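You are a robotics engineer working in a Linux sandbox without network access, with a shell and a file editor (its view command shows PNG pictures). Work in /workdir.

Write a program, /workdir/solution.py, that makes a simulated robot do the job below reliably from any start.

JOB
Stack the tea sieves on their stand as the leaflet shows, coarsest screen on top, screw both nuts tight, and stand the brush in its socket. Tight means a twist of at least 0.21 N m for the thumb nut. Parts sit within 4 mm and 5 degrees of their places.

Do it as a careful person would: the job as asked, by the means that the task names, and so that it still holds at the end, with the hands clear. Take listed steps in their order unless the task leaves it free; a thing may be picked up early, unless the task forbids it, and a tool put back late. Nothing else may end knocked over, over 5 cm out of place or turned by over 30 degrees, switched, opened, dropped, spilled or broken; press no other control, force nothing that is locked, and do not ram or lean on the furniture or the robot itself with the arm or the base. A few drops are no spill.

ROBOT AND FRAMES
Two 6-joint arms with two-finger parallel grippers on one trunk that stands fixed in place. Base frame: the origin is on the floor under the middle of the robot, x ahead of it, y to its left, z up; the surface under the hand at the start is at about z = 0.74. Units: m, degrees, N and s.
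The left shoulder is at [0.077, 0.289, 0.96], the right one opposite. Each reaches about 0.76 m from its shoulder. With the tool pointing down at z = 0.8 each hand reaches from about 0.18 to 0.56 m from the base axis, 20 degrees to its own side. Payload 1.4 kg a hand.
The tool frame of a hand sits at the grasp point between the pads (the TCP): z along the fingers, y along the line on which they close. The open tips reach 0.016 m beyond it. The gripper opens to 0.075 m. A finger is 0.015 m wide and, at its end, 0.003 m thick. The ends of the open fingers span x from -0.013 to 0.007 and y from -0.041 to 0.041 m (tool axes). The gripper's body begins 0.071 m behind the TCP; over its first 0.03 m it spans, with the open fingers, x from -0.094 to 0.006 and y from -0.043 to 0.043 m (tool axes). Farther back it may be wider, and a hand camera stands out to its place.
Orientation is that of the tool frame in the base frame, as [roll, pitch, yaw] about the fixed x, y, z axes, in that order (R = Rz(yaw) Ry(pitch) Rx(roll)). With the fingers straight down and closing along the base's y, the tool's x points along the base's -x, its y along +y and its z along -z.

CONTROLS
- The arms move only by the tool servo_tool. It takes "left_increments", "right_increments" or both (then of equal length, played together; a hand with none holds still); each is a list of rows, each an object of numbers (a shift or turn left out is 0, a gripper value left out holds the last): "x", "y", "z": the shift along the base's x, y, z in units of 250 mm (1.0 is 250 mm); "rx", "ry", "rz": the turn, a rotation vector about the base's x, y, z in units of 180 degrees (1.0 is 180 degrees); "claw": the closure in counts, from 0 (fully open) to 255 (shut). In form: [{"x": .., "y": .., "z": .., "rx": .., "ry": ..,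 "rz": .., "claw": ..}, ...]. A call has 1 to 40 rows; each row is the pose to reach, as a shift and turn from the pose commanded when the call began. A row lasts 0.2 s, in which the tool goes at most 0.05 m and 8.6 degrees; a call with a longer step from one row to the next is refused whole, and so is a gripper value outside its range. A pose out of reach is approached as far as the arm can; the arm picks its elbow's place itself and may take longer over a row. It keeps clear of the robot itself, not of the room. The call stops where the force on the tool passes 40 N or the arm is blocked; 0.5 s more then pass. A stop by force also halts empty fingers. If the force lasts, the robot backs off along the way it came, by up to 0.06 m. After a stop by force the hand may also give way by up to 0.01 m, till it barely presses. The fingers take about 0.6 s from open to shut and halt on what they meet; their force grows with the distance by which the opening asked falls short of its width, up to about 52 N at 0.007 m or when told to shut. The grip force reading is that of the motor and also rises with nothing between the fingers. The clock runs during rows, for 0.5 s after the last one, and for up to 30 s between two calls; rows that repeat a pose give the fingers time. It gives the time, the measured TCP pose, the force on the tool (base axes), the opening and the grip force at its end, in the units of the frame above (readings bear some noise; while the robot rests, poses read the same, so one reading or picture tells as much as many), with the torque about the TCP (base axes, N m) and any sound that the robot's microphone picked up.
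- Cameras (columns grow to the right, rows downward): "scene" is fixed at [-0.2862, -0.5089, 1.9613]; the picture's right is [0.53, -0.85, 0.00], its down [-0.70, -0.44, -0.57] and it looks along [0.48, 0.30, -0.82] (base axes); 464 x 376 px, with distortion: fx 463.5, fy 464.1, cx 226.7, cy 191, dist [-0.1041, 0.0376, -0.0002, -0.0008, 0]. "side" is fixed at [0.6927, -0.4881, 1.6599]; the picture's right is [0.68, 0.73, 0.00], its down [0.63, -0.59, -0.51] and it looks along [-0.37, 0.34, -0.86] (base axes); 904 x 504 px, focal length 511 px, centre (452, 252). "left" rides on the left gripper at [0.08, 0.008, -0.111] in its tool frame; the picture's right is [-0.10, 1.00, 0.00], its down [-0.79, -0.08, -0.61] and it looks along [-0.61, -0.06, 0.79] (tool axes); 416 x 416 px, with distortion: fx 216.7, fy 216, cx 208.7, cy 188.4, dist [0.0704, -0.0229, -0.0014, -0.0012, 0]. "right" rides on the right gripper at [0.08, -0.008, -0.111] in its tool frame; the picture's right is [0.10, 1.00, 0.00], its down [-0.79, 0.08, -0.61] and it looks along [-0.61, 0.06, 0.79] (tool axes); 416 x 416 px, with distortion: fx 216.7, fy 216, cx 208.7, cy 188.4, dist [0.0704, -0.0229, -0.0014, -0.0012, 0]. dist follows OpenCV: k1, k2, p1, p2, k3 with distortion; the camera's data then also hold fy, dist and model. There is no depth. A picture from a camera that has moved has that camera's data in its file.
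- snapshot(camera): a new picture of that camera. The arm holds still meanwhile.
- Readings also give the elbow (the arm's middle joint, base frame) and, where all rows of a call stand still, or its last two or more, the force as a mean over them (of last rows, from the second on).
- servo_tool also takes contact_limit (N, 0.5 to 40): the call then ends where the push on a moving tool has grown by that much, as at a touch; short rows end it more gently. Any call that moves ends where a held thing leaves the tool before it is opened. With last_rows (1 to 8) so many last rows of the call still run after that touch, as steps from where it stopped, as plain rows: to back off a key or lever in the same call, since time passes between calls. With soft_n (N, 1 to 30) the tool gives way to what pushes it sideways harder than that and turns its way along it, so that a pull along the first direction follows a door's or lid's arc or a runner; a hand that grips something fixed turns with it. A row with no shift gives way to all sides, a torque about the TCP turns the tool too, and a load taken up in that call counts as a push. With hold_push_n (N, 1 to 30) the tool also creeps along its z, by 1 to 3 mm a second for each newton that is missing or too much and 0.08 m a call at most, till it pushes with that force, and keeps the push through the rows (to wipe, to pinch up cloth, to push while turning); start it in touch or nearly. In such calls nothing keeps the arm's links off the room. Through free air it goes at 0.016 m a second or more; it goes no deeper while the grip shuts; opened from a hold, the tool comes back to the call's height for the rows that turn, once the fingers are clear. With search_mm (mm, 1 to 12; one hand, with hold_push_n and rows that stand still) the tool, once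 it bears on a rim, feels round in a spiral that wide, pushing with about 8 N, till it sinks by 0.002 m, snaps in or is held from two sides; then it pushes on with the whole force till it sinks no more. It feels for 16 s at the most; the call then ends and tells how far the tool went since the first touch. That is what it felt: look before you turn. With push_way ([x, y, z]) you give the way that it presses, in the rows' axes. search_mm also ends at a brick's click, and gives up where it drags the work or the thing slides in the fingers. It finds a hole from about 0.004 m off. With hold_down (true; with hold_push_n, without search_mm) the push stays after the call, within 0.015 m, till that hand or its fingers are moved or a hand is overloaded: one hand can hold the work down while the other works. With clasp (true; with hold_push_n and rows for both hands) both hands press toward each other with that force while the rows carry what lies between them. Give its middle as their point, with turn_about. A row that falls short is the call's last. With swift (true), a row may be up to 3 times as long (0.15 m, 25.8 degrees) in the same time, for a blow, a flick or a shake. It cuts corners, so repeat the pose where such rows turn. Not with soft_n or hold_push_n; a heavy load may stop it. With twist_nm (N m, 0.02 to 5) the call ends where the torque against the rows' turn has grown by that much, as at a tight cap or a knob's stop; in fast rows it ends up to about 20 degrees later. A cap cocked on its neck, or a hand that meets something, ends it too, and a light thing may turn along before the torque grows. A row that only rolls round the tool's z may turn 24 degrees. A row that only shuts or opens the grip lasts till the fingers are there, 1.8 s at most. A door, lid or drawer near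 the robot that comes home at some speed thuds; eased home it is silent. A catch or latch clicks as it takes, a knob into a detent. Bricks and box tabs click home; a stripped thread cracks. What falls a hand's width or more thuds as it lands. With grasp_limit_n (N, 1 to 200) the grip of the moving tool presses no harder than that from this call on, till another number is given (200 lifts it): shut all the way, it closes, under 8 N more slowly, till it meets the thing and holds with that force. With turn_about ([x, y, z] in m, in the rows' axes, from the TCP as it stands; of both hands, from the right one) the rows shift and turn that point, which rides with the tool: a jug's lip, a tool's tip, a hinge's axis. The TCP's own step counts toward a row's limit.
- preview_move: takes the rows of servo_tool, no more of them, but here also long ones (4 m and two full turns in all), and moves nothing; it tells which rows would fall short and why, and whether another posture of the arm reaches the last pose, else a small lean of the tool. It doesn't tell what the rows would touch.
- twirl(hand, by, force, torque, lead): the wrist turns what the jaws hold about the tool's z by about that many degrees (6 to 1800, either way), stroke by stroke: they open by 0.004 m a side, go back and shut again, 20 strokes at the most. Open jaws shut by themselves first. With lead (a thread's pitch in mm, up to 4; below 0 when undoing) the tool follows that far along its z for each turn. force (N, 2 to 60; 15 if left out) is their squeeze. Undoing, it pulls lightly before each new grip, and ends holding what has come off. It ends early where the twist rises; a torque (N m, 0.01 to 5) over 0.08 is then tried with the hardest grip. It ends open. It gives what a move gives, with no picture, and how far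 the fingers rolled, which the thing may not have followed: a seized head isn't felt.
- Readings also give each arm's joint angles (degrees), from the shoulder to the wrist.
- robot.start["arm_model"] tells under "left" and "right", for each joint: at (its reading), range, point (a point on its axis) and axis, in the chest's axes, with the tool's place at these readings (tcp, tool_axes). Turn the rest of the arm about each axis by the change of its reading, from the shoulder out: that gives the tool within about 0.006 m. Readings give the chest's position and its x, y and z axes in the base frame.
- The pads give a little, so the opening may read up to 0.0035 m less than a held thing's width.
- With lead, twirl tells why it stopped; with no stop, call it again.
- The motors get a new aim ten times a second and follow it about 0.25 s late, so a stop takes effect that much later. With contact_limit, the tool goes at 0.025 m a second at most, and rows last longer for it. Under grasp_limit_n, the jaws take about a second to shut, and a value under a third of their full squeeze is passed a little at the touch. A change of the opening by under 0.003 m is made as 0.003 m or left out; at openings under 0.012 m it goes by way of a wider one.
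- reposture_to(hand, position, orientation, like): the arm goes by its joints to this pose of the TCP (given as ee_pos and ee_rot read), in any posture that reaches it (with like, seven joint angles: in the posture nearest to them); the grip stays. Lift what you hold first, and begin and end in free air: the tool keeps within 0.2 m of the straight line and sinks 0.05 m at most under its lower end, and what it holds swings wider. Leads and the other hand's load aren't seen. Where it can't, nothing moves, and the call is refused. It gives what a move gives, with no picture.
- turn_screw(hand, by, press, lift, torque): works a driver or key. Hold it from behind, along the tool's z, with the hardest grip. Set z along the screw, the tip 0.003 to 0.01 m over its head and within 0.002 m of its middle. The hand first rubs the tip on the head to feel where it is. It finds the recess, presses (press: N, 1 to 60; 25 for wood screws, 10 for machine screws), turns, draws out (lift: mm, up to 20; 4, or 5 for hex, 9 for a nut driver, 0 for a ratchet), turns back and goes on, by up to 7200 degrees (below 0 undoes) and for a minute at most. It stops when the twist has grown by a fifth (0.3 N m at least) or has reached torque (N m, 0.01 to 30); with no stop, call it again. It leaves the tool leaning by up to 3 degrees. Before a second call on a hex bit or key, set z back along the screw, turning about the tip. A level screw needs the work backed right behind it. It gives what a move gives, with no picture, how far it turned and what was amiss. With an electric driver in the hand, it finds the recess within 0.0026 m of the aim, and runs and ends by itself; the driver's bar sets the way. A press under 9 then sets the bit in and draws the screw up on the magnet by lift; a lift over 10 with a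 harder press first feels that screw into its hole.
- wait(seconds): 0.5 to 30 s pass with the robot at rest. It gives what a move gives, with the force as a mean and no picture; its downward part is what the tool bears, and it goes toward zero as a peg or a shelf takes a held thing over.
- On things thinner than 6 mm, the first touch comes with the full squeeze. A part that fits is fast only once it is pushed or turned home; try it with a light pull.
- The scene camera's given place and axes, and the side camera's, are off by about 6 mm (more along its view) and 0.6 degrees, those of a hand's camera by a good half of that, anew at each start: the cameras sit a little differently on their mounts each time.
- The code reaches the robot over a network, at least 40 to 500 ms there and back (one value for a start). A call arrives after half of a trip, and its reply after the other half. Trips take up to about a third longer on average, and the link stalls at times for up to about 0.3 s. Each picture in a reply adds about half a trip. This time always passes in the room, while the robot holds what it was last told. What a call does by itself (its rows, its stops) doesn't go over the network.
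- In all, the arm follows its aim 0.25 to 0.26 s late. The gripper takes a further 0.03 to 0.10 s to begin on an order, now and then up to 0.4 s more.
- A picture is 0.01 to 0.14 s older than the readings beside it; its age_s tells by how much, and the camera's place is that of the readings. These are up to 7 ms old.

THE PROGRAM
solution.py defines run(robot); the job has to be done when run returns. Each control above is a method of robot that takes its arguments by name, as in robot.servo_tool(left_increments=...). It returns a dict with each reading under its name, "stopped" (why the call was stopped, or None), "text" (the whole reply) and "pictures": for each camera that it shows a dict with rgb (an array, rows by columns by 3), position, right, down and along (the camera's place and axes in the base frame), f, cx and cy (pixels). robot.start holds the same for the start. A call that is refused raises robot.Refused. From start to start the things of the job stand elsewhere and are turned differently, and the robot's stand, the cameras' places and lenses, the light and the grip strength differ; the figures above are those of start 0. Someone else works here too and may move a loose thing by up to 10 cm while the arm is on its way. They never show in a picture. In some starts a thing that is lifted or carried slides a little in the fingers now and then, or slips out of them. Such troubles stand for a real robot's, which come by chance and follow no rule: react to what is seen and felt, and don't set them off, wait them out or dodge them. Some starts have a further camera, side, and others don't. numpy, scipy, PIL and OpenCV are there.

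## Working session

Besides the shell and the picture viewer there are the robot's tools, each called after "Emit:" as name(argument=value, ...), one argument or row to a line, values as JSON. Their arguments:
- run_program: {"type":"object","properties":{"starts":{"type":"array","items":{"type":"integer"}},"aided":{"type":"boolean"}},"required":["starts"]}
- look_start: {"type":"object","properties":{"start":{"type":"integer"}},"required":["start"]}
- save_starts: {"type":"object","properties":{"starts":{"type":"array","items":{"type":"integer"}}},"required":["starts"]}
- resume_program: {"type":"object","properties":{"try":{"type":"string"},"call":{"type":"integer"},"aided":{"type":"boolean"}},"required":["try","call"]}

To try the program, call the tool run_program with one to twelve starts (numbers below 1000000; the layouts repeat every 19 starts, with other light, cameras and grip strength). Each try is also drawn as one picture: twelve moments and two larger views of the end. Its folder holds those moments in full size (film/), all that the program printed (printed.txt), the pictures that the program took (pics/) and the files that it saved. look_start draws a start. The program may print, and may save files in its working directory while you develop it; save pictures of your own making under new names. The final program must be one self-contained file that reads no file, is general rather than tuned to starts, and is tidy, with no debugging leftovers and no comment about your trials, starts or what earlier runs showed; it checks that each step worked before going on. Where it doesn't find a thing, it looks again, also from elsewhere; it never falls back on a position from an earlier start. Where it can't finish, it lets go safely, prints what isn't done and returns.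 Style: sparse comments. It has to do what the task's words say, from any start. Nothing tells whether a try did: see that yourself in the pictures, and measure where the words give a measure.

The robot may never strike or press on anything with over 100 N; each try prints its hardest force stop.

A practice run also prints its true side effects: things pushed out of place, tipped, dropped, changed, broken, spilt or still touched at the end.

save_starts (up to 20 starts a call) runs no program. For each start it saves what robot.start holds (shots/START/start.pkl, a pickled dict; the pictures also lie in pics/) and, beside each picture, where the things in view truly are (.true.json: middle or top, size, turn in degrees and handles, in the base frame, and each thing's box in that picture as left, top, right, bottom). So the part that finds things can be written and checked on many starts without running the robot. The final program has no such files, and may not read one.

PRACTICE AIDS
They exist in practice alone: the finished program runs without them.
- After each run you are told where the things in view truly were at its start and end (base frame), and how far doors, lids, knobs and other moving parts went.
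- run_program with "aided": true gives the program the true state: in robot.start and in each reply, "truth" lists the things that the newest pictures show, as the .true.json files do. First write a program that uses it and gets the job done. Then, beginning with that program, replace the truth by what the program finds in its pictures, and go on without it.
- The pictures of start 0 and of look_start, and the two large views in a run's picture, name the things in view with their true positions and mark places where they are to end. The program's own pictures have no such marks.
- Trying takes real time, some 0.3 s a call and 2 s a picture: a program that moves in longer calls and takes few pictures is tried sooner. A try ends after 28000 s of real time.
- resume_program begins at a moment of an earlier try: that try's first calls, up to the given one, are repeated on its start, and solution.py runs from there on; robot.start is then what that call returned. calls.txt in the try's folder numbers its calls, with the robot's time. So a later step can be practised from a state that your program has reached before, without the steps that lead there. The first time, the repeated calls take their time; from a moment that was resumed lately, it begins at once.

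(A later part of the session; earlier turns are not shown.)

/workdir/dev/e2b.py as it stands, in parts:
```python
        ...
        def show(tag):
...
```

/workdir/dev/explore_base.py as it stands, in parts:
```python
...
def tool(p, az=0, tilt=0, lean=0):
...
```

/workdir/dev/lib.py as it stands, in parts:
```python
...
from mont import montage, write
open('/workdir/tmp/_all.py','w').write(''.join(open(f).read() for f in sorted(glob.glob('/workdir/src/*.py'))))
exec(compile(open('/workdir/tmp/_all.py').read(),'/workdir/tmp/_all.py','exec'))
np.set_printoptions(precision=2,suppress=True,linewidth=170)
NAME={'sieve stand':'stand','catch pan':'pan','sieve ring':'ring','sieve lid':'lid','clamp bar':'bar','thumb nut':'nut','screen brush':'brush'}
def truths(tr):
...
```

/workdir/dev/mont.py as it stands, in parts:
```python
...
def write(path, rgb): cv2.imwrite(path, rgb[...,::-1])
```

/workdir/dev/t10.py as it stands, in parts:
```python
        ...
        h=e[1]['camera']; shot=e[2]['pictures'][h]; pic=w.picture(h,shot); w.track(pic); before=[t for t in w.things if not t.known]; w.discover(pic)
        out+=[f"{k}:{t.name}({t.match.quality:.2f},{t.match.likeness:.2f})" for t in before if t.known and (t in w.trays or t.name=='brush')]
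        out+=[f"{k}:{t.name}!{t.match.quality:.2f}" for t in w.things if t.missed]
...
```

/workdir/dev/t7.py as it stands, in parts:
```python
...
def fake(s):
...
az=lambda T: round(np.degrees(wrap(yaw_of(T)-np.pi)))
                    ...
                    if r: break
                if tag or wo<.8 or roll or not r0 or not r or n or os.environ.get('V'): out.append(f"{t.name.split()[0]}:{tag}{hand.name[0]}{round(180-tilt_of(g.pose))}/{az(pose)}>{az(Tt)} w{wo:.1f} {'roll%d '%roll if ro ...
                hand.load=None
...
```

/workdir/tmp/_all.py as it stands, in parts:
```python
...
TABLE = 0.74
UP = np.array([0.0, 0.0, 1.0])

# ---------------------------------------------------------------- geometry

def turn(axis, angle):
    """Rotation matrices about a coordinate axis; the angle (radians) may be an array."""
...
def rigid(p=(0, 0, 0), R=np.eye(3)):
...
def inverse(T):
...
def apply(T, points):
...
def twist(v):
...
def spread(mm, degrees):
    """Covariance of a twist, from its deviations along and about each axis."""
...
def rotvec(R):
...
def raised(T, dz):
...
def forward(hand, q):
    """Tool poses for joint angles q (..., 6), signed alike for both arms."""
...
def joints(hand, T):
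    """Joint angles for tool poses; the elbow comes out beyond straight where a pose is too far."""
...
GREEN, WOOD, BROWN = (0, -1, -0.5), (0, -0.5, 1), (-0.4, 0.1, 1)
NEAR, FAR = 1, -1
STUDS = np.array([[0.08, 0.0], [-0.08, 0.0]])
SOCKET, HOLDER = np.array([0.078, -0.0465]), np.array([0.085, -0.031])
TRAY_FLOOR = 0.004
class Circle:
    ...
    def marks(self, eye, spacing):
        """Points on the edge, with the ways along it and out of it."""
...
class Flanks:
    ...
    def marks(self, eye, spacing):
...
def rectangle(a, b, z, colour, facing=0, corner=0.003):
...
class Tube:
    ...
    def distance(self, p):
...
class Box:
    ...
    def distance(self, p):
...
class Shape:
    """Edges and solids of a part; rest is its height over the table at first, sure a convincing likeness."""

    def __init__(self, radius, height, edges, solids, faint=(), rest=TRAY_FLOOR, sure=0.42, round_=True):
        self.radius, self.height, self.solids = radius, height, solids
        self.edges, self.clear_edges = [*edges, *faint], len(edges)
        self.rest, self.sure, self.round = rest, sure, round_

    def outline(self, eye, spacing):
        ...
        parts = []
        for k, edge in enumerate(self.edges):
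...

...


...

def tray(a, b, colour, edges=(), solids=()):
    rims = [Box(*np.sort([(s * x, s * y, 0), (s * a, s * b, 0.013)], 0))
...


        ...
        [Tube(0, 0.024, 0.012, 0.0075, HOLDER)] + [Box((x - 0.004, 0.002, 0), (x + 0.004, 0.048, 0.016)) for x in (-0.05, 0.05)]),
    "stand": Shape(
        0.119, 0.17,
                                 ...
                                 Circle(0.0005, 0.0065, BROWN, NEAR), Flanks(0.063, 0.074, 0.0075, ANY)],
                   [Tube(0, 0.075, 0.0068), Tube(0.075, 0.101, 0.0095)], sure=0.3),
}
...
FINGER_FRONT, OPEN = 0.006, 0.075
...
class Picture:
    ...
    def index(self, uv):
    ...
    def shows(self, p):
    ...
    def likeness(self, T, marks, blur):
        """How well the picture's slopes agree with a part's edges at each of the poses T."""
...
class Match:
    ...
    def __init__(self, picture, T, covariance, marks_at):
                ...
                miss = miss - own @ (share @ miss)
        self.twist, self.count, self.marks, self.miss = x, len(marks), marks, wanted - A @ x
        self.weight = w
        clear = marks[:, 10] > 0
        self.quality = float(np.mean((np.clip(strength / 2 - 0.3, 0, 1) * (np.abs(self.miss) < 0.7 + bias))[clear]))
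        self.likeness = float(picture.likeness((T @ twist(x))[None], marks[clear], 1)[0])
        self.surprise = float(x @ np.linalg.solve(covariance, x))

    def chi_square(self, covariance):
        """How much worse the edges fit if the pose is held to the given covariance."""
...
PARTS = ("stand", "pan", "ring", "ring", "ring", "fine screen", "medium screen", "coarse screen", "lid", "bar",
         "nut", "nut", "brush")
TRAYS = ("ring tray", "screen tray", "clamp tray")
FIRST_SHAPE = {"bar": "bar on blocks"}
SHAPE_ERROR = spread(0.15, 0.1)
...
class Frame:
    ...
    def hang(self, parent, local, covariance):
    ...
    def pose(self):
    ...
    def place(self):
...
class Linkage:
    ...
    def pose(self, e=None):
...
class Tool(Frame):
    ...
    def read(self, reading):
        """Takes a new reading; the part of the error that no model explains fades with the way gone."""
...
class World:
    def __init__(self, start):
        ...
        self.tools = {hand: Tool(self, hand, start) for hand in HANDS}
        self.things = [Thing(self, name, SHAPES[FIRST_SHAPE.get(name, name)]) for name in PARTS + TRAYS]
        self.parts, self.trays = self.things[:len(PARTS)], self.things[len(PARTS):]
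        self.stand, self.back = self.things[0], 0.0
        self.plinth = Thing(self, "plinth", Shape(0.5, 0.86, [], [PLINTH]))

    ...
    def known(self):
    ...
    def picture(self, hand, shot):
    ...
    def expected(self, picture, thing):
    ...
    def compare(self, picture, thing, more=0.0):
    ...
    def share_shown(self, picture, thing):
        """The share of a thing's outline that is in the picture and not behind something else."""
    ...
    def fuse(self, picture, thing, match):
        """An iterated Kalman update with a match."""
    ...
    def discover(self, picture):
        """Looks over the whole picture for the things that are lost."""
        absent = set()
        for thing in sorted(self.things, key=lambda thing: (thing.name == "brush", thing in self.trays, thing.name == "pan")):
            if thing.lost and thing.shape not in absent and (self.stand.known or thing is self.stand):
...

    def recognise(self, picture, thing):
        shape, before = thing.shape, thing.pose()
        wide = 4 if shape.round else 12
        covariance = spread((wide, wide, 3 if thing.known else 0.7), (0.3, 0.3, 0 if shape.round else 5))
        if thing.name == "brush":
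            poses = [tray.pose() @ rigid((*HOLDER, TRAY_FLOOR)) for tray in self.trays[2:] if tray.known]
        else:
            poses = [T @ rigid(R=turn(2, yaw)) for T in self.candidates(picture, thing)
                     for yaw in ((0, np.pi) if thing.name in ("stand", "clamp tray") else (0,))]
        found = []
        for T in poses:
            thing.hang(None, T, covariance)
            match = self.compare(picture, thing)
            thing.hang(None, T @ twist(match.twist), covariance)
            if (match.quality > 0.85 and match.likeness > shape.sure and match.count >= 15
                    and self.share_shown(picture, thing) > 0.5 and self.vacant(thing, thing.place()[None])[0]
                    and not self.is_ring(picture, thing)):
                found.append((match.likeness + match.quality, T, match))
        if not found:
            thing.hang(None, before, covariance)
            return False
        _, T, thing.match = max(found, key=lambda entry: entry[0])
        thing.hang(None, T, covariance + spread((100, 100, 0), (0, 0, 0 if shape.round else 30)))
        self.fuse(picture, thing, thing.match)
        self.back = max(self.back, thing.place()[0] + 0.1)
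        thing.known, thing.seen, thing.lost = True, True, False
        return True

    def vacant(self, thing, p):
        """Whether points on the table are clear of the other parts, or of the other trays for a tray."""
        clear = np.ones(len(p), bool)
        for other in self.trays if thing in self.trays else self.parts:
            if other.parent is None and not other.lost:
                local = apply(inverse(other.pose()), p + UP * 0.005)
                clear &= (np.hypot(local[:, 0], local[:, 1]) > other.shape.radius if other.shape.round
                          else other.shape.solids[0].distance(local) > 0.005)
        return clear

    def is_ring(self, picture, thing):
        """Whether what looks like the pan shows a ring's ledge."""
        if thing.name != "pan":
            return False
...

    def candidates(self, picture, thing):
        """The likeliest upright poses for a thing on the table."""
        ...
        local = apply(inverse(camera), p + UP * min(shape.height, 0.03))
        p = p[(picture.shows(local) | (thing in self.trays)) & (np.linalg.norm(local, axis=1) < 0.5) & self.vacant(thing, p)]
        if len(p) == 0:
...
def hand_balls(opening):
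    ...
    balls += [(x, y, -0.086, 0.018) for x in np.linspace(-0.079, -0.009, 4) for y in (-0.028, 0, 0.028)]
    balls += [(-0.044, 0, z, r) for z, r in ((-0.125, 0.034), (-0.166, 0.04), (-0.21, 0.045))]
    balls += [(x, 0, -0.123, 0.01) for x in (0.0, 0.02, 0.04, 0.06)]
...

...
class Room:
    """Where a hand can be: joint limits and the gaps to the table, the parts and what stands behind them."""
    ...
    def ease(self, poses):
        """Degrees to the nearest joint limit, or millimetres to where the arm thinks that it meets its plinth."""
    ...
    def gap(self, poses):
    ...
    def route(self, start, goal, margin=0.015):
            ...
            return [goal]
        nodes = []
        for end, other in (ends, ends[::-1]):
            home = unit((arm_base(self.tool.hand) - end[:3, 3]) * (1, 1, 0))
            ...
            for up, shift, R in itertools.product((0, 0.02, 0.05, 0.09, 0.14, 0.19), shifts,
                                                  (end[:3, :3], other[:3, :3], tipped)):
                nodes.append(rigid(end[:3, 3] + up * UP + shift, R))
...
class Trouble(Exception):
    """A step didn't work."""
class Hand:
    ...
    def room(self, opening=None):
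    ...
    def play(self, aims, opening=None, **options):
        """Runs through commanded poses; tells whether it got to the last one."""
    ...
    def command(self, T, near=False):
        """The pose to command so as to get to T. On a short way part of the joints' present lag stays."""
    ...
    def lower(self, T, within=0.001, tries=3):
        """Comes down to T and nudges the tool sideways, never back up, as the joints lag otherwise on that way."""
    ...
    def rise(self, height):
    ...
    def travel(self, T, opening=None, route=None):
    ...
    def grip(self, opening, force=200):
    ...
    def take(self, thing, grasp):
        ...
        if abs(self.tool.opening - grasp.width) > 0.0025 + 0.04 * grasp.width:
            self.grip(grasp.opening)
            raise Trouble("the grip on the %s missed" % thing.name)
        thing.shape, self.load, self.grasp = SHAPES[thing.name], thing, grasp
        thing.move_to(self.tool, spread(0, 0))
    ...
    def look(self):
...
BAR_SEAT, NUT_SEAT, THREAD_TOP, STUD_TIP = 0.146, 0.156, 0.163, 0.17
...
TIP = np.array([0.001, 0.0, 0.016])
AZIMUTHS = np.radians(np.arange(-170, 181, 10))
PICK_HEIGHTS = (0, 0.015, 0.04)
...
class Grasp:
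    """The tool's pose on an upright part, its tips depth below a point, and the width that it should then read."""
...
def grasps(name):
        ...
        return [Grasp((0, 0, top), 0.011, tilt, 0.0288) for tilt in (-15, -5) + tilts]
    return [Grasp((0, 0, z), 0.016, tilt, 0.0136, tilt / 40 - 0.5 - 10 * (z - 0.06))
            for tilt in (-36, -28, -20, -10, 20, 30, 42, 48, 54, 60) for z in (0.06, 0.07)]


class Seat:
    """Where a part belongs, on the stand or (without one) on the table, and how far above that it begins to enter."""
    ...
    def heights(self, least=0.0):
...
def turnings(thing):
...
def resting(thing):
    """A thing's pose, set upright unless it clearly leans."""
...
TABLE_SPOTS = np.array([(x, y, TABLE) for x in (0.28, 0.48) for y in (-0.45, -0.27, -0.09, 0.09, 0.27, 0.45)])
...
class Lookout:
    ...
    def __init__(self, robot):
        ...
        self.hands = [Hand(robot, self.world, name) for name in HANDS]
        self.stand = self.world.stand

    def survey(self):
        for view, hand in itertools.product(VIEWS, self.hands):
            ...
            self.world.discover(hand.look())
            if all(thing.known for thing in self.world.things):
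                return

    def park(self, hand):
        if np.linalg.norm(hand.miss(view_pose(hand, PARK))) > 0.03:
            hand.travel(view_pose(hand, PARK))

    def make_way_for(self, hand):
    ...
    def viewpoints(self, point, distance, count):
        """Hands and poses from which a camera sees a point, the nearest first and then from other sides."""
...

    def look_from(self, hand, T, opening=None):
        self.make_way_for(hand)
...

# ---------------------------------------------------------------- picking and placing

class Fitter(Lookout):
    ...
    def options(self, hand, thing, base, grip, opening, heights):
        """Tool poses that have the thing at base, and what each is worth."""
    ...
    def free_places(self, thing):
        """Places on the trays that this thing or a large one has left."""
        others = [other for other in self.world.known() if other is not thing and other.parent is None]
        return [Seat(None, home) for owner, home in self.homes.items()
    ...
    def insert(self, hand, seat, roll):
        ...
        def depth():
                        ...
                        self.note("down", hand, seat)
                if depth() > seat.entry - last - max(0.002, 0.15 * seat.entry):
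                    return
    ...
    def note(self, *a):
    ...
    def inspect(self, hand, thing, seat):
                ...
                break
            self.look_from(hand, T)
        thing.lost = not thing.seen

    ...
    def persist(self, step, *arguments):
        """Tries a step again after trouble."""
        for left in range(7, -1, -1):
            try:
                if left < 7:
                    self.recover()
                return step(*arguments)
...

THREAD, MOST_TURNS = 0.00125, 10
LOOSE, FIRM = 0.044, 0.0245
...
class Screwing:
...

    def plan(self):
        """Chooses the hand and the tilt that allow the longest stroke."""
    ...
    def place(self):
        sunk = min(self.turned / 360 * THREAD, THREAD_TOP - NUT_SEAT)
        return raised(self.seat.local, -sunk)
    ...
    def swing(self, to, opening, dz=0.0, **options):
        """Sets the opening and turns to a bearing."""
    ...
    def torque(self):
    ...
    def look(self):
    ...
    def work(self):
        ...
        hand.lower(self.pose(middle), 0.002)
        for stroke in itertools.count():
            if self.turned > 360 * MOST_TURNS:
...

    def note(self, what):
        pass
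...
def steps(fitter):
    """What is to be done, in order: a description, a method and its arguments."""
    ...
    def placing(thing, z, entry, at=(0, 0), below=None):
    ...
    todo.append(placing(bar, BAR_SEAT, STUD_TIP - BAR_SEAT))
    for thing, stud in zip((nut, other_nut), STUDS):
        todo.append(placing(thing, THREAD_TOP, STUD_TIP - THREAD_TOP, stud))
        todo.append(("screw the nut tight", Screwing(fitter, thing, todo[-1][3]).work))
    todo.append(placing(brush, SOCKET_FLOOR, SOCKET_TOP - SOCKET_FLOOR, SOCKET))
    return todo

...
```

View /workdir/tmp/a.png

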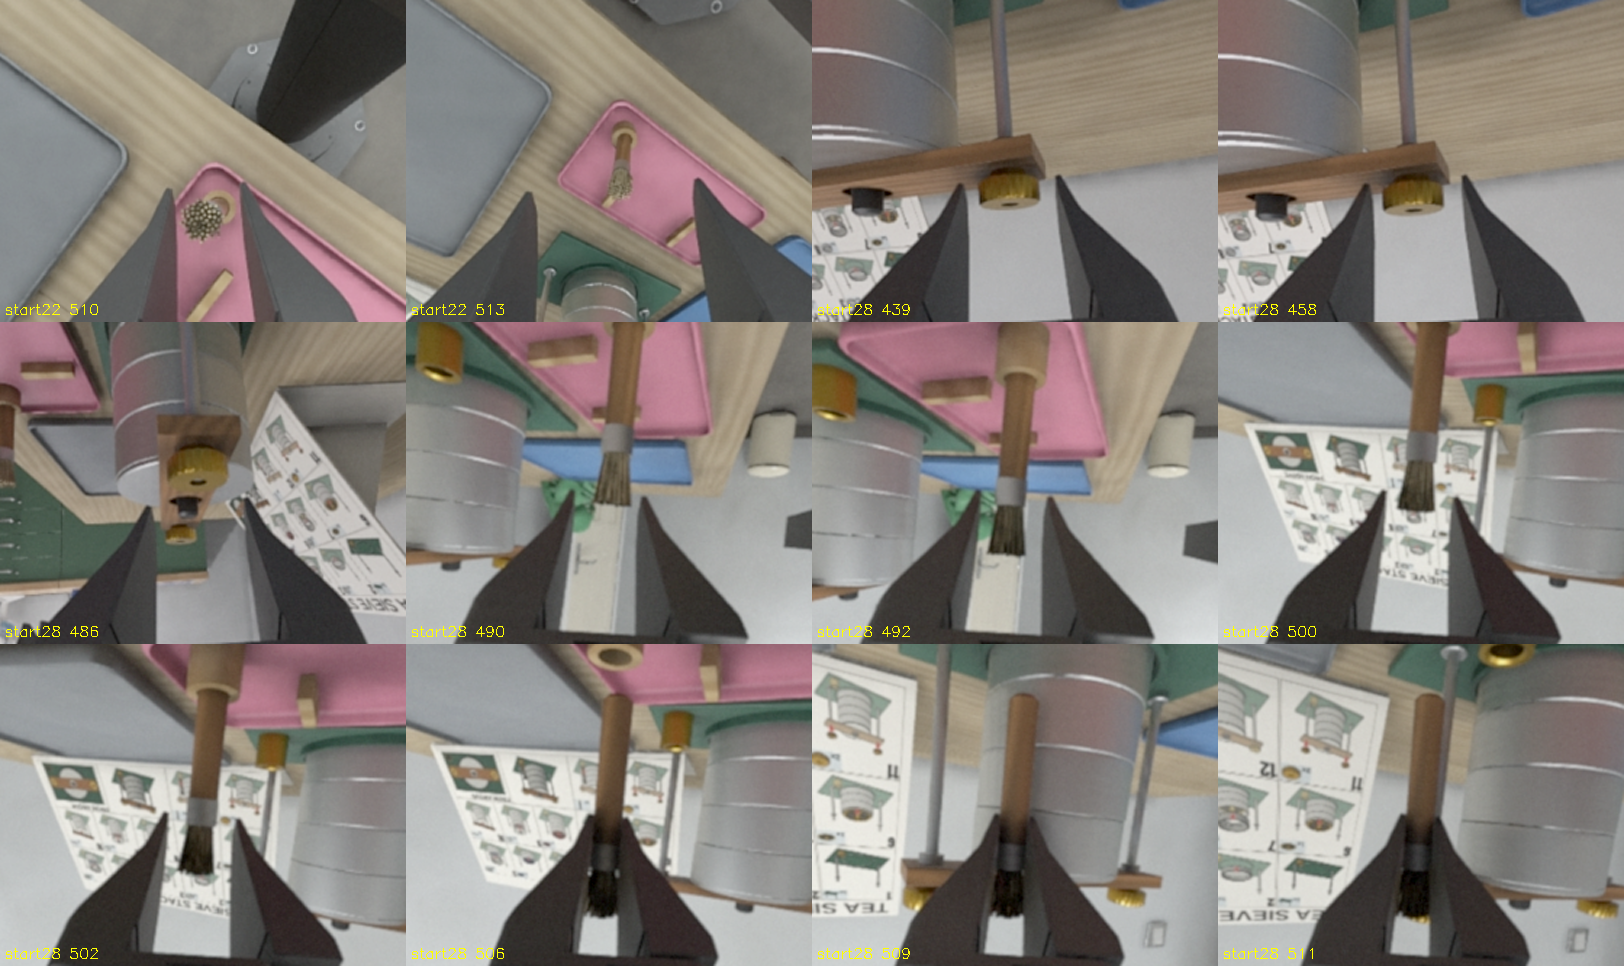

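```bash
cd /workdir; cp -r src tmp/src_ctx5; python - <<'EOF'
import re
def sub(f,a,b,n=1):
    s=open(f).read(); assert s.count(a)>=1,(f,a); assert n==0 or s.count(a)==n,(f,a,s.count(a)); open(f,'w').write(s.replace(a,b))
B,C,D,E,F,G=['src/'+x+'.py' for x in ('b_shapes','c_vision','d_world','e_plan','f_hand','g_job')]
s=open(B).read()
i,j=s.index('def tray(a, b'),s.index('    "stand": Shape(')
s=s[:i]+'''def tray(a, b, pink=(0, 1, -0.6)):
    rims = [Box(*np.sort([(s * x, s * y, 0), (s * a, s * b, 0.013)], 0))
            for s in (1, -1) for x, y in ((a - 0.004, -b), (-a, b - 0.004))]
    blocks = [Box((x - 0.004, 0.002, 0), (x + 0.004, 0.048, 0.016)) for x in (-0.05, 0.05)]
    return Shape(np.hypot(a, b), 0.024,
                 rectangle(a, b, 0.012, pink, FAR, 0.014) + rectangle(a, b, 0.007, pink, NEAR, 0.014)
                 + [Flanks(0.006, 0.023, 0.012, WOOD, HOLDER), Circle(0.024, 0.012, WOOD, FAR, HOLDER),
                    Circle(0.004, 0.012, WOOD, NEAR, HOLDER)],
                 [Box((-a, -b, 0), (a, b, TRAY_FLOOR)), Tube(0, 0.024, 0.012, 0.0075, HOLDER), *rims, *blocks],
                 rest=0.0, sure=0.3, round_=False, telling=8)


SHAPES = {
    "tray": tray(0.1125, 0.0575),
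'''+s[j:]
open(B,'w').write(s)
sub(B,'''    """Edges and solids of a part; rest is its height over the table at first, sure a convincing likeness."""

    def __init__(self, radius, height, edges, solids, faint=(), rest=TRAY_FLOOR, sure=0.42, round_=True):''',
'''    """Edges and solids of a part. rest is its height over the table at first, sure a convincing likeness,
    and telling the number of the first edge that tells which way round it stands."""

    def __init__(self, radius, height, edges, solids, faint=(), rest=TRAY_FLOOR, sure=0.42, round_=True, telling=0):''')
sub(B,'self.rest, self.sure, self.round = rest, sure, round_','self.rest, self.sure, self.round, self.telling = rest, sure, round_, telling')
sub(B,'[Tube(0, 0.075, 0.0068), Tube(0.075, 0.101, 0.0095)], sure=0.3)','[Tube(0, 0.075, 0.0068), Tube(0.075, 0.101, 0.0095)], sure=0.25)')

sub(C,'''        self.twist, self.count, self.marks, self.miss = x, len(marks), marks, wanted - A @ x
        self.weight = w
        clear = marks[:, 10] > 0
        self.quality = float(np.mean((np.clip(strength / 2 - 0.3, 0, 1) * (np.abs(self.miss) < 0.7 + bias))[clear]))
''','''        clear = marks[:, 10] > 0
        self.twist, self.count, self.edges = x, int(clear.sum()), marks[:, 9]
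        self.hits = np.clip(strength / 2 - 0.3, 0, 1) * (np.abs(wanted - A @ x) < 0.7 + bias)
        # Faint edges count only where they show.
        self.quality = float(np.average(self.hits, weights=np.where(clear, 1, 0.3 * self.hits)))
''')

sub(D,'''TRAYS = ("ring tray", "screen tray", "clamp tray")
''','')
sub(D,'''for name in PARTS + TRAYS]
        self.parts, self.trays = self.things[:len(PARTS)], self.things[len(PARTS):]
''','''for name in (*PARTS, "tray")]
        *self.parts, self.tray = self.things
''')
sub(D,'thing in self.trays, thing.name == "pan"','thing is self.tray, thing.name == "pan"')
s=open(D).read()
i,j=s.index('    def recognise('),s.index('    def is_ring(')
s=s[:i]+'''    def recognise(self, picture, thing):
        shape, before = thing.shape, (thing.parent, thing.local)
        wide = 4 if shape.round else 12
        covariance = spread((wide, wide, 3 if thing.known else 0.7), (0.3, 0.3, 0 if shape.round else 5))
        if thing.name == "brush":
            covariance, parent = spread((0.7, 0.7, 0.5), (2, 2, 0)), self.tray
            poses = [rigid((*HOLDER, TRAY_FLOOR))] * self.tray.known
        else:
            parent, poses = None, [T @ rigid(R=turn(2, yaw)) for T in self.candidates(picture, thing)
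                                   for yaw in ((0, np.pi) if thing in (self.stand, self.tray) else (0,))]
        found = []
        for T in poses:
            thing.hang(parent, T, covariance)
            match = self.compare(picture, thing)
            thing.hang(parent, T @ twist(match.twist), covariance)
            if self.convinces(picture, thing, match):
                found.append((match.likeness + match.quality, T, match))
        if not found:
            thing.hang(*before, covariance)
            return False
        _, T, thing.match = max(found, key=lambda entry: entry[0])
        thing.hang(parent, T, covariance + (parent is None) * spread((100, 100, 0), (0, 0, 0 if shape.round else 30)))
        self.fuse(picture, thing, thing.match)
        self.back = max(self.back, thing.place()[0] + 0.1)
        thing.known, thing.seen, thing.lost = True, True, False
        return True

    def convinces(self, picture, thing, match):
        """Whether a match is good enough to find a lost thing by; less is asked where it was to be expected."""
        asked = 0.7 if thing.parent or thing.known and thing is self.stand else 1
        if match.quality < 0.85 or match.likeness < asked * thing.shape.sure or match.count < asked * 15:
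            return False
        telling = match.hits[match.edges >= thing.shape.telling]
        return (len(telling) >= 7 and telling.mean() > 0.6 and self.share_shown(picture, thing) > asked * 0.5
                and self.vacant(thing, thing.place()[None])[0] and not self.is_ring(picture, thing))

    def vacant(self, thing, p):
        """Whether points on the table are clear of the other parts."""
        clear = np.ones(len(p), bool)
        for other in self.parts:
            if other.parent is None and not other.lost and thing is not self.tray:
                local = apply(inverse(other.pose()), p + UP * 0.005)
                clear &= (np.hypot(local[:, 0], local[:, 1]) > other.shape.radius if other.shape.round
                          else other.shape.solids[0].distance(local) > 0.005)
        return clear

'''+s[j:]
open(D,'w').write(s)
sub(D,'(picture.shows(local) | (thing in self.trays))','(picture.shows(local) | (thing is self.tray))')

sub(E,'((-0.125, 0.034), (-0.166, 0.04), (-0.21, 0.045))','((-0.125, 0.036), (-0.166, 0.055), (-0.21, 0.06))')
sub(G,'if depth() > seat.entry - last - max(0.002, 0.15 * seat.entry):','if depth() > seat.entry - last - min(0.45 * seat.entry, 0.005):')
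EOF
sed -i 's/or t.name==.brush.)\]/or t.name=="brush")]/; s/t in w.trays/t is w.tray/' dev/t10.py; sed -i "s/'screen brush':'brush'}/'screen brush':'brush','clamp tray':'tray'}/" dev/lib.py
export OMP_NUM_THREADS=1; python dev/t10.py 018_start19 018_start21 018_start22 018_start24 > tmp/o1.txt & python dev/t10.py 018_start28 018_start30 018_start35 018_start36; wait; cat tmp/o1.txt
```

```text
018_start28 12 s unknown [] off [] 2:brush(0.99,0.28) 2:tray(0.93,0.40)
018_start30 10 s unknown ['brush'] off [] 2:tray(0.94,0.40)
018_start35 20 s unknown ['brush'] off [] 14:tray(0.99,0.34)
018_start36 12 s unknown [] off [] 2:brush(0.92,0.21) 2:tray(0.95,0.42)
018_start19 13 s unknown ['brush'] off [] 6:tray(0.97,0.42)
018_start21 15 s unknown ['pan'] off [] 2:tray(0.97,0.44) 4:brush(0.99,0.35)
018_start22 13 s unknown [] off [] 2:tray(0.95,0.46) 4:brush(0.90,0.28)
018_start24 11 s unknown [] off [] 2:brush(1.00,0.29) 2:tray(0.97,0.38)
```

```bash
cd /workdir; cat > dev/ed.py <<'EOF'
A,B,C,D,E,F,G=['/workdir/src/'+x+'.py' for x in ('a_geom','b_shapes','c_vision','d_world','e_plan','f_hand','g_job')]
def sub(f,a,b,n=1):
    s=open(f).read(); assert s.count(a)>=1,(f,a); assert n==0 or s.count(a)==n,(f,a,s.count(a)); open(f,'w').write(s.replace(a,b))
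def cut(f,a,b,new):
    s=open(f).read(); assert s.count(a)==1,(f,a,s.count(a)); i=s.index(a); j=s.index(b,i+1) if b else len(s); open(f,'w').write(s[:i]+new+s[j:])
EOF
python - <<'EOF'
exec(open('/workdir/dev/ed.py').read())
sub(D,'''        if not found:
            thing.hang(*before, covariance)
            return False
''','''        if not found:
            if thing.known or not parent:
                thing.hang(*before, covariance)
            thing.known = thing.known or bool(parent and poses)
            return False
''')
cut(G,'    def look_from(','# ------------------------------------------------------------'+'---- picking','''    def look_from(self, hand, T):
        self.make_way_for(hand)
        opening = None if hand.load else OPEN
        route = hand.room(opening).route(hand.pose(), T)
        if route:
            hand.travel(T, opening, route)
            self.world.discover(hand.look())

    def find(self, thing):
        """Looks for a lost thing around its last place, and then all over the table."""
        last = thing.place() if thing.known else np.array([0.4, 0.0, TABLE])
        spots = sorted(TABLE_SPOTS, key=lambda spot: np.linalg.norm(spot - last))
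        near = 0.33 if thing.shape.radius > 0.04 else 0.22
        for point, distance, count in [(last, near, 3)] + [(spot, 0.33, 1) for spot in spots] + [(last, 0.26, 6)]:
            for hand, T in self.viewpoints(point, distance, count) if thing.lost else ():
                self.look_from(hand, T)
                if not thing.lost:
                    return
        if thing.lost:
            raise Trouble("the %s can't be found" % thing.name)

    def sight(self, hand, thing):
        """Makes sure of a thing, as far as the hand's camera can see it."""
        picture = hand.look()
        if not thing.seen and thing.match and thing.match.count >= 12:
            thing.lost = True
            self.world.discover(picture)
            raise Trouble("the %s is not where it was" % thing.name)

    def sight_stand(self, hand):
        """Makes sure of the stand or of what it bears; in doubt, steps back for a better look."""
        hand.look()
        family = [thing for thing in self.world.things if self.stand in (thing, thing.parent)]
        if any(thing.seen for thing in family) or not any(thing.match and thing.match.count > 25 for thing in family):
            return
        if not self.stand_checked:
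            before, back = self.stand.pose(), inverse(self.stand.pose()) @ hand.pose()
            self.stand.lost = True
            hand.rise(0.03)
            self.find(self.stand)
            if np.abs(self.stand.pose() - before)[:3].dot((0.1, 0.1, 0, 1)).max() > 0.012:
                raise Trouble("the stand has been moved")
            self.stand_checked = True
            self.make_way_for(hand)
            hand.travel(raised(self.stand.pose() @ back, 0.02))
            hand.look()


''')
sub(G,'''        self.stand = self.world.stand

''','''        self.stand, self.stand_checked = self.world.stand, False

''')
sub(G,'''            if all(thing.known for thing in self.world.things):
                return
''','''            if all(thing.known for thing in self.world.things):
                return
        for thing in self.world.things[::-1]:
            if not thing.known:
                self.find(thing)
''')
sub(G,'''        for left in range(7, -1, -1):
            try:
''','''        for left in range(7, -1, -1):
            self.stand_checked = False
            try:
''')
sub(G,'''            self.look_from(hand, T)
        thing.lost = not thing.seen''','''            self.look_from(hand, T)
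        thing.lost = not thing.seen''')
sub(F,'''            self.grip(grasp.opening)
            raise Trouble("the grip''','''            self.grip(grasp.opening)
            thing.lost = True
            raise Trouble("the grip''')
sub(G,'others = [other for other in self.world.known() if other is not thing and other.parent is None]','others = [other for other in self.world.parts if other is not thing and other.parent is None]')

cut(G,'THREAD, MOST_TURNS','    def plan(self)','''THREAD, SEATED, MOST_TURNS = 0.00117, 2160, 10
LOOSE, FIRM = 0.044, 0.0245
# Twists in N m: what the joints' friction adds to a reading, the least that will do, and what is aimed at.
DRAG, TIGHT, SNUG = 0.12, 0.27, 0.34


class Screwing:
    """Strokes of one hand about a stud's axis, with the tool tilted so that the arm can reach."""

    def __init__(self, fitter, nut, seat):
        self.fitter, self.nut, self.seat = fitter, nut, seat
        self.hand = self.grasp = None
        self.turned = self.low = self.high = 0.0

''')
sub(G,'sunk = min(self.turned / 360 * THREAD, THREAD_TOP - NUT_SEAT)','sunk = min(self.turned / SEATED, 1) * (THREAD_TOP - NUT_SEAT)')
sub(G,'THREAD, SEATED, MOST_TURNS = 0.00117, 2160, 10','SEATED, MOST_TURNS = 2160, 10')
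cut(G,'        for stroke in itertools.count():','    def note(self, what)','''        strokes = itertools.count()
        while not (self.turned >= SEATED and self.tighten()):
            if self.turned > 360 * MOST_TURNS:
                raise Trouble("the nut doesn't come tight")
            if not self.stroke(next(strokes) % 4 == 0) and self.turned < SEATED and self.tighten():
                break
        self.turned = SEATED
        hand.rise(0.03)
        self.look()

    def stroke(self, looking):
        """One stroke with a light grip; tells whether the nut ran free."""
        if not self.swing(self.high, LOOSE):
            raise Trouble("the %s hand was stopped at the nut" % self.hand.name)
        if looking:
            self.look()
        free = self.swing(self.low, FIRM, -0.003 if self.turned < 720 else -0.001, twist_nm=0.18)
        self.note("stroke")
        self.check_grip()
        self.turned += self.high - self.bearing()
        return free

    def check_grip(self):
        if abs(self.hand.tool.opening - self.grasp.width) > 0.002:
            self.hand.grip(LOOSE)
            raise Trouble("the fingers lost the nut")

    def wring(self):
        """Turns in small steps with the hardest grip; gives the highest twist that held for two steps."""
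        hand, bearing = self.hand, min((self.low + self.high) / 2 + 20, self.high)
        self.swing(bearing, LOOSE)
        self.look()
        hand.lower(self.pose(bearing), 0.0012, 2)
        hand.grip(0)
        self.check_grip()
        twists, best, end = [0.0], 0.0, max(bearing - 45, self.low)
        while bearing > end and best < SNUG and twists[-1] > max(twists) - 0.2 and (len(twists) < 6 or best > 0.08):
            step = 3 if max(twists) > 0.08 or len(twists) < 3 else 6
            bearing, self.turned = bearing - step, self.turned + step
            hand.play([hand.command(self.pose(bearing))] * 2)
            twists.append(self.torque() - DRAG)
            best = max(best, min(twists[-2:]))
            self.note("wring")
        hand.grip(LOOSE)
        return best

    def tighten(self):
        """Tells whether the nut has withstood more than the twist asked for, in grip after grip."""
        held = []
        while len(held) < 8:
            held.append(self.wring())
            if held[-1] < 0.1:
                return False
            if len(held) >= 2 and min(held[-2:]) >= SNUG or len(held) >= 3 and min(held[-3:]) >= TIGHT:
                return True
        return False

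''')
sub(G,'''    for thing, stud in zip((nut, other_nut), STUDS):
        todo.append(placing(thing, THREAD_TOP, STUD_TIP - THREAD_TOP, stud))
        todo.append(("screw the nut tight", Screwing(fitter, thing, todo[-1][3]).work))
''','''    for thing, stud in zip((nut, other_nut), STUDS):
        todo.append(placing(thing, THREAD_TOP, STUD_TIP - THREAD_TOP, stud))
        todo.append(("screw the nut tight", Screwing(fitter, thing, todo[-1][3]).work))
    todo.append(("make sure that the first nut is still tight", todo[-3][1]))
''')
EOF
export OMP_NUM_THREADS=1; (python dev/t7.py 0 1 2 3 4 5 6 7 8 > tmp/t7a.txt 2>&1 &  python dev/t7.py 9 10 11 12 13 14 15 16 17 18 > tmp/t7b.txt 2>&1; wait); cat tmp/t7a.txt tmp/t7b.txt
```

```text
== 0 6 s screw:r22/120 | screw:l22/120 | screw:r22/120
== 1 7 s screw:r22/120 | screw:l22/120 | screw:r22/120
== 2 6 s lid:RELAYl22/-33>-13 w1.6 r2,2 | bar:l36/-90>-85 w1.2 roll3 r1,2 | screw:l42/120 | screw:l22/120 | screw:l42/120
== 3 7 s screw:l22/120 | nut:r30/149>31 w1.6 rNONE,2 | screw:l30/116 | screw:l22/120 | brush:l36/49>81 w0.4 r2,3
== 4 7 s screw:r22/120 | screw:l22/120 | screw:r22/120
== 5 6 s bar:l42/-89>-90 w0.1 roll9 r1,2 | screw:r42/80 | screw:l42/116 | screw:r42/80
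== 6 6 s pan:l36/108>-83 w0.7 r1,NONE(4) | screw:l22/120 | screw:l22/120 | screw:l22/120
== 7 5 s screw:l22/120 | screw:l22/120 | screw:l22/120
== 8 6 s lid:RELAYl22/-49>-12 w1.6 r2,2 | bar:l42/-86>-97 w0.8 roll6 r1,2 | screw:l42/120 | screw:l22/120 | screw:l42/120
== 9 6 s bar:r30/95>91 w1.1 roll3 r2,2 | screw:r22/120 | screw:l42/120 | screw:r22/120
== 10 6 s screw:r22/120 | screw:l22/120 | screw:r22/120
== 11 7 s lid:RELAYl22/-38>-22 w1.6 r2,2 | bar:l42/-90>-95 w1.1 roll3 r1,2 | screw:l42/120 | screw:l22/120 | screw:l42/120
== 12 6 s screw:r22/120 | screw:l22/120 | screw:r22/120
== 13 7 s screw:r22/120 | screw:l22/120 | screw:r22/120
== 14 7 s screw:r22/120 | screw:l22/120 | screw:r22/120
== 15 6 s bar:l42/-90>-91 w1.1 roll3 r1,2 | screw:r30/120 | screw:l30/120 | screw:r30/120
== 16 4 s nut:l15/-28>93 w0.5 r1,3 | screw:l22/116 | screw:l22/120 | screw:l22/116
== 17 5 s screw:r22/120 | screw:l30/120 | screw:r22/120
== 18 6 s bar:l42/-90>-88 w1.2 roll3 r1,2 | screw:r42/120 | screw:l30/120 | screw:r42/120
```

```bash
cd /workdir; python - <<'EOF'
exec(open('/workdir/dev/ed.py').read())
sub(E,'''        nodes = []
        for end, other in (ends, ends[::-1]):''','''        nodes, halfway = [], forward(self.tool.hand, joints(self.tool.hand, ends).mean(0))
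        turned_far = np.linalg.norm(rotvec(start @ inverse(goal))) > 1.5
        for end, other in (ends, ends[::-1]):''')
sub(E,'(end[:3, :3], other[:3, :3], tipped)):','(end[:3, :3], (halfway if turned_far else other)[:3, :3], tipped)):')
EOF
export OMP_NUM_THREADS=1; (E=1 python dev/t7.py 0 1 2 3 4 5 6 7 8 9 10 11 12 13 14 15 16 17 18 > tmp/t7a.txt 2>&1 &  (python dev/t7.py 3 6 16; E=2 python dev/t7.py 2 3 5 6 8 9 11 15 16 18 0 7 4 1) > tmp/t7b.txt 2>&1; wait); cat tmp/t7a.txt tmp/t7b.txt | sed 's/ | screw:[lr][0-9]*\/1[0-9]*//g; s/ screw:[lr][0-9]*\/1[0-9]*//g'
```

```text
== 0 6 s
== 1 8 s
== 2 6 s lid:RELAYl22/-33>-13 w1.6 r2,2 | bar:l36/-90>-85 w1.0 roll3 r1,2
== 3 7 s bar:l36/-91>-91 w1.2 roll-3 r1,2 | BRUSH:NONE
== 4 6 s
== 5 6 s bar:l42/-89>-90 w0.3 roll9 r1,2 | screw:r42/76 | screw:r42/76
== 6 6 s
== 7 6 s
== 8 6 s lid:RELAYl30/-39>-12 w1.6 r2,2 | bar:l30/-86>-99 w-0.3 roll12 r1,2
== 9 6 s bar:r30/95>91 w1.2 roll3 r2,2
== 10 6 s
== 11 8 s lid:RELAYl22/-38>-22 w1.6 r2,3 | bar:l42/-90>-95 w1.2 roll3 r1,2
== 12 6 s
== 13 11 s
== 14 9 s
== 15 5 s bar:l42/-90>-91 w1.1 roll3 r1,2
== 16 4 s nut:l15/-18>-147 w0.5 r1,3
== 17 6 s bar:r30/90>93 w1.2 roll3 r2,2
== 18 6 s bar:l42/-90>-88 w1.2 roll3 r1,2
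== 3 6 s | brush:l36/49>81 w0.4 r2,3
== 6 7 s
== 16 4 s nut:l15/-28>93 w0.5 r1,3
== 2 7 s lid:RELAYl22/-33>-13 w1.6 r2,2 | bar:l30/-90>-85 w1.2 roll3 r1,2
== 3 5 s | brush:l36/-121>81 w0.5 r2,5
== 5 6 s bar:l42/-89>-90 w0.4 roll9 r1,2 | screw:r42/80 | screw:r42/80
== 6 7 s
== 8 7 s lid:RELAYl22/-49>-12 w1.6 r2,2 | bar:l36/-86>-96 w0.8 roll6 r1,2
== 9 6 s bar:r30/95>91 w1.2 roll3 r2,2
== 11 6 s bar:l30/-90>-95 w0.8 roll6 r1,2
== 15 6 s bar:l42/-90>-91 w1.2 roll3 r1,2
== 16 4 s
== 18 5 s bar:l36/-90>-87 w1.2 roll3 r1,2
== 0 7 s
== 7 6 s
== 4 7 s
== 1 6 s
```

```bash
cd /workdir; cat > tmp/x.py <<'EOF'
import sys; sys.argv=sys.argv[:1]
exec(open('/workdir/dev/t7.py').read().split("if __name__")[0])
job,w=fake(3); todo=steps(job)
for st in todo[:-1]:
    if len(st)>2: st[2].shape=SHAPES[st[2].name]; st[2].hang(w.stand,st[3].local,spread(1,1))
t,seat=todo[-1][2:]
print(w.stand.place(),seat.pose()[:3,3],t.place(),w.back)
for hand in job.hands:
  for z in (.06,.07,.08):
    for tilt in (-45,-36,-28,-20,-10,0,10,20,30,42,48,54,60,66,72):
        g=Grasp((0,0,z),.016,tilt,.0136)
        poses=seat.pose()@turnings(t)@g.pose
        room=Room(w,hand.name,g.opening,without=(t,))
        e=np.minimum(room.ease(poses),room.ease(raised(poses,.044))); gp=np.min([room.gap(raised(poses,h)) for h in seat.heights()],0)
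        wo=job.options(hand,t,seat.pose(),g.pose,g.opening,seat.heights())[1]
        pk=job.options(hand,t,resting(t),g.pose,g.opening,PICK_HEIGHTS)[1]
        ok=[(az(T),round(a),round(b*1e3,1),round(c,1)) for T,a,b,c in zip(poses,e,gp,wo) if a>-1 and b>-.002]
        if ok: print(hand.name,z,tilt,'pick %.1f'%pk.max(),ok)
EOF
python tmp/x.py
```

```text
[0.51 0.1  0.74] [0.56 0.18 0.75] [ 0.3  -0.01  0.74] 0.612
left 0.06 -45 pick 0.5 [(91, 25, np.float64(5.7), np.float64(0.4)), (101, 17, np.float64(1.9), np.float64(-9.0))]
left 0.06 -36 pick 0.8 [(81, 2, np.float64(6.8), np.float64(0.4)), (91, 24, np.float64(1.4), np.float64(-9.0))]
left 0.06 -28 pick 0.9 [(81, 6, np.float64(2.8), np.float64(-9.0))]
left 0.07 -45 pick 0.9 [(91, 24, np.float64(0.4), np.float64(-9.0))]
left 0.07 -36 pick 0.9 [(81, -1, np.float64(2.9), np.float64(-9.0))]
left 0.07 -28 pick 1.0 [(81, 3, np.float64(1.3), np.float64(-9.0))]
left 0.07 -20 pick 1.0 [(81, 5, np.float64(-1.1), np.float64(-9.0))]
left 0.07 10 pick 1.1 [(11, 5, np.float64(-1.8), np.float64(-9.0))]
left 0.08 -45 pick 0.9 [(91, 22, np.float64(-1.8), np.float64(-9.0))]
left 0.08 -28 pick 1.2 [(81, 0, np.float64(2.1), np.float64(-9.0))]
left 0.08 10 pick 1.6 [(11, 2, np.float64(-0.7), np.float64(-9.0))]
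left 0.08 66 pick 1.2 [(-89, 16, np.float64(-1.9), np.float64(-9.0))]
left 0.08 72 pick -9.0 [(-89, 12, np.float64(0.7), np.float64(-9.0))]
```

```bash
cd /workdir; ls shots/3/pics; python -c "
import cv2,glob
f=sorted(glob.glob('shots/3/pics/*scene.png'))[0]; im=cv2.imread(f); cv2.imwrite('tmp/a.png',cv2.resize(im,None,fx=2.5,fy=2.5,interpolation=cv2.INTER_CUBIC))"
```

```text
000_left.json
000_left.png
000_left.true.json
000_right.json
000_right.png
000_right.true.json
000_scene.json
000_scene.png
000_scene.true.json
000_side.json
000_side.png
000_side.true.json
```

View /workdir/tmp/a.png

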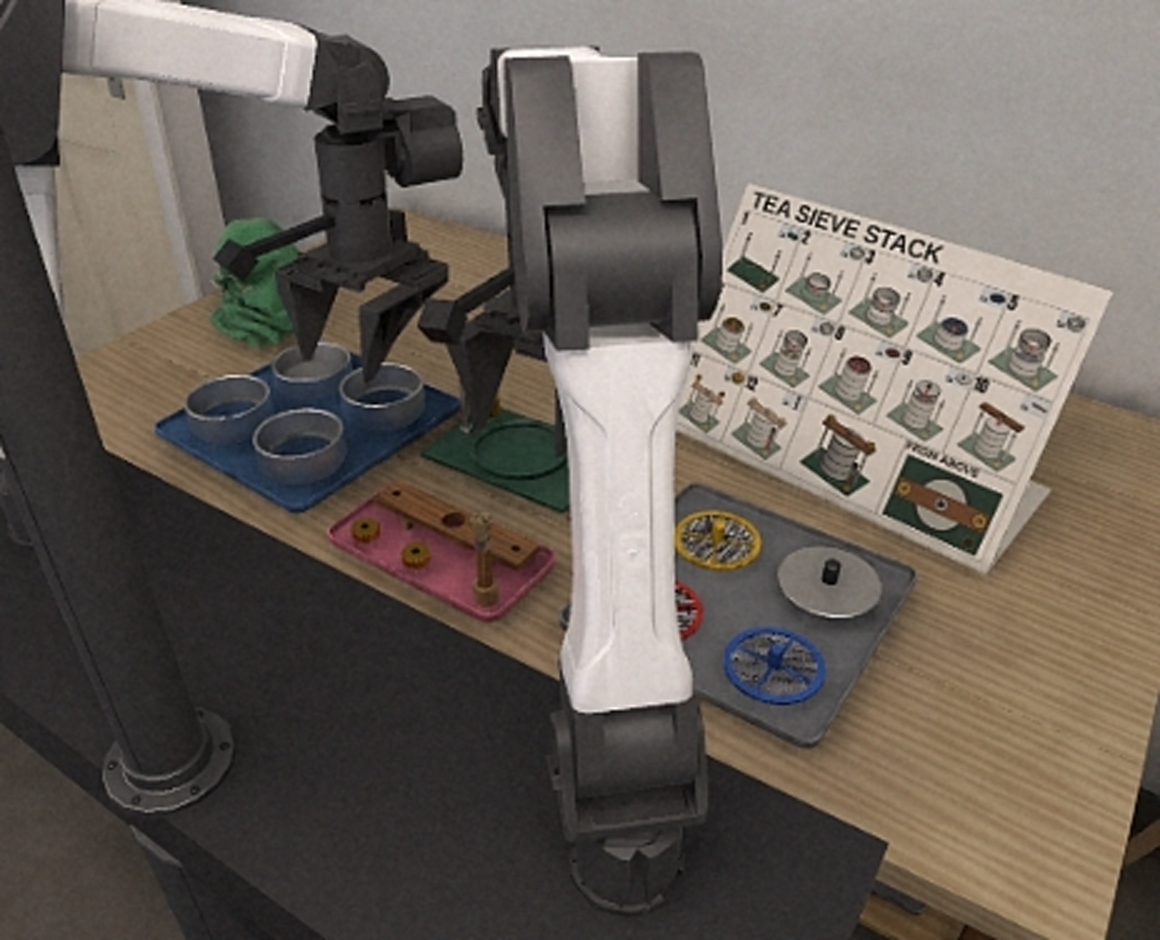

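```bash
cd /workdir; python - <<'EOF'
exec(open('/workdir/dev/ed.py').read())
sub(G,'AZIMUTHS = np.radians(np.arange(-170, 181, 10))','AZIMUTHS = np.radians(np.arange(0, 360, 6))')
sub(G,'for tilt in (-36, -28, -20, -10, 20, 30, 42, 48, 54, 60) for z in (0.06, 0.07)]','for tilt in (-52, -45, -38, -30, -20, -10, 20, 30, 42, 48, 54, 60) for z in (0.06, 0.07)]')
sub(G,'tilt / 40 - 0.5 - 10 * (z - 0.06))','(max(tilt, -20) - 20 + abs(tilt - 20) * (tilt < -20) - 40 * (tilt < -20)) / 40 - 10 * (z - 0.06))')
EOF
python - <<'EOF'
exec(open('/workdir/dev/ed.py').read())
cut(G,'    return [Grasp((0, 0, z), 0.016, tilt, 0.0136','class Seat','''    return [Grasp((0, 0, z), 0.016, tilt, 0.0136, -10 * (z - 0.06) - 1.5 * (tilt < 0) + abs(tilt - 20) / 40)
            for tilt in (-52, -45, -38, -30, -20, -10, 20, 30, 42, 48, 54, 60) for z in (0.06, 0.07)]


''')
EOF
sed -i 's/{round(180-tilt_of(g.pose))}/{round(np.degrees(np.arctan2(g.pose[0,2],-g.pose[2,2])))}/' dev/t7.py
export OMP_NUM_THREADS=1; (for e in 1 2 3 4 5 6; do E=$e python dev/t7.py 3; done > tmp/t7a.txt 2>&1 &  (V=1 python dev/t7.py 0 5 16 9) > tmp/t7b.txt 2>&1; wait); cat tmp/t7a.txt tmp/t7b.txt | sed 's/ | screw:[lr][0-9]*\/1[0-9]*//g; s/ screw:[lr][0-9]*\/1[0-9]*//g'
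```

```text
== 3 6 s bar:l36/-91>-91 w1.2 roll-3 r1,2 | brush:l-38/53>85 w0.4 r2,4
== 3 7 s | brush:l-45/-121>85 w0.6 r2,4
== 3 7 s bar:l30/-91>-91 w1.2 roll-3 r1,2 | brush:l-38/53>85 w0.4 r2,4
== 3 8 s bar:l30/-91>-91 w1.2 roll-3 r1,2 | brush:l-45/59>85 w0.4 r2,3
== 3 6 s | brush:l-45/59>85 w0.6 r2,3
== 3 6 s bar:l30/-91>-91 w1.1 roll-3 r1,2 | brush:l-45/59>91 w0.4 r2,4
== 0 6 s pan:l30/0>-74 w1.3 r1,3 | ring:l30/30>-80 w1.5 r1,3 | fine:r22/-19>10 w1.6 r1,2 | ring:r30/66>58 w1.6 r1,2 | medium:r22/7>16 w1.6 r1,2 | ring:l22/-12>-44 w1.6 r1,2 | coarse:r22/9>40 w1.6 r1,2 | lid:r22/-13>40 w1.6 r1,3 | bar:l22/-92>-92 w1.4 r1,2 | nut:r30/136>28 w1.6 r2,2 | nut:l36/-140>-26 w1.6 r1,2 | brush:l60/-92>-2 w1.5 r1,1
== 5 7 s pan:l30/0>-64 w1.3 r1,3 | ring:l30/12>-70 w1.5 r1,3 | fine:r36/-1>26 w1.4 r1,2 | ring:l30/-6>-52 w1.6 r1,2 | medium:r42/12>26 w1.5 r1,2 | ring:l36/-6>-28 w1.6 r1,3 | coarse:l36/-40>-22 w1.5 r2,2 | lid:r42/-2>32 w1.6 r1,2 | bar:l42/-89>-90 w0.1 roll9 r1,2 | nut:r42/31>26 w1.6 r2,2 | screw:r42/80 | nut:l30/-23>-22 w1.6 r1,2 | screw:r42/80 | brush:r60/37>26 w1.6 r2,1
== 16 6 s pan:l36/-20>-21 w1.6 r1,3 | ring:l30/-20>-9 w1.5 r1,3 | fine:r30/-76>81 w1.5 r1,3 | ring:l22/-44>3 w1.5 r1,2 | medium:r30/22>75 w1.6 r1,2 | ring:l22/-8>-27 w1.6 r1,2 | coarse:l22/-84>-27 w1.6 r1,2 | lid:r30/2>45 w1.6 r1,2 | bar:l22/-88>3 w1.6 r1,2 | nut:l-15/-22>-141 w0.7 r1,3 | nut:l-15/-22>57 w1.3 r1,2 | brush:r60/128>81 w1.1 r2,3
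== 9 9 s pan:l30/0>-73 w1.3 r1,3 | ring:l30/0>-79 w1.5 r1,3 | fine:r22/-18>11 w1.6 r1,2 | ring:l30/-24>-61 w1.6 r1,2 | medium:r22/2>17 w1.6 r1,2 | ring:l30/-18>-61 w1.6 r1,3 | coarse:r22/4>29 w1.6 r1,2 | lid:r22/-12>29 w1.6 r1,2 | bar:r30/95>91 w1.1 roll3 r2,2 | nut:r22/47>17 w1.6 r2,2 | nut:l30/-67>-31 w1.6 r1,2 | brush:l60/-55>-1 w1.5 r2,1
```

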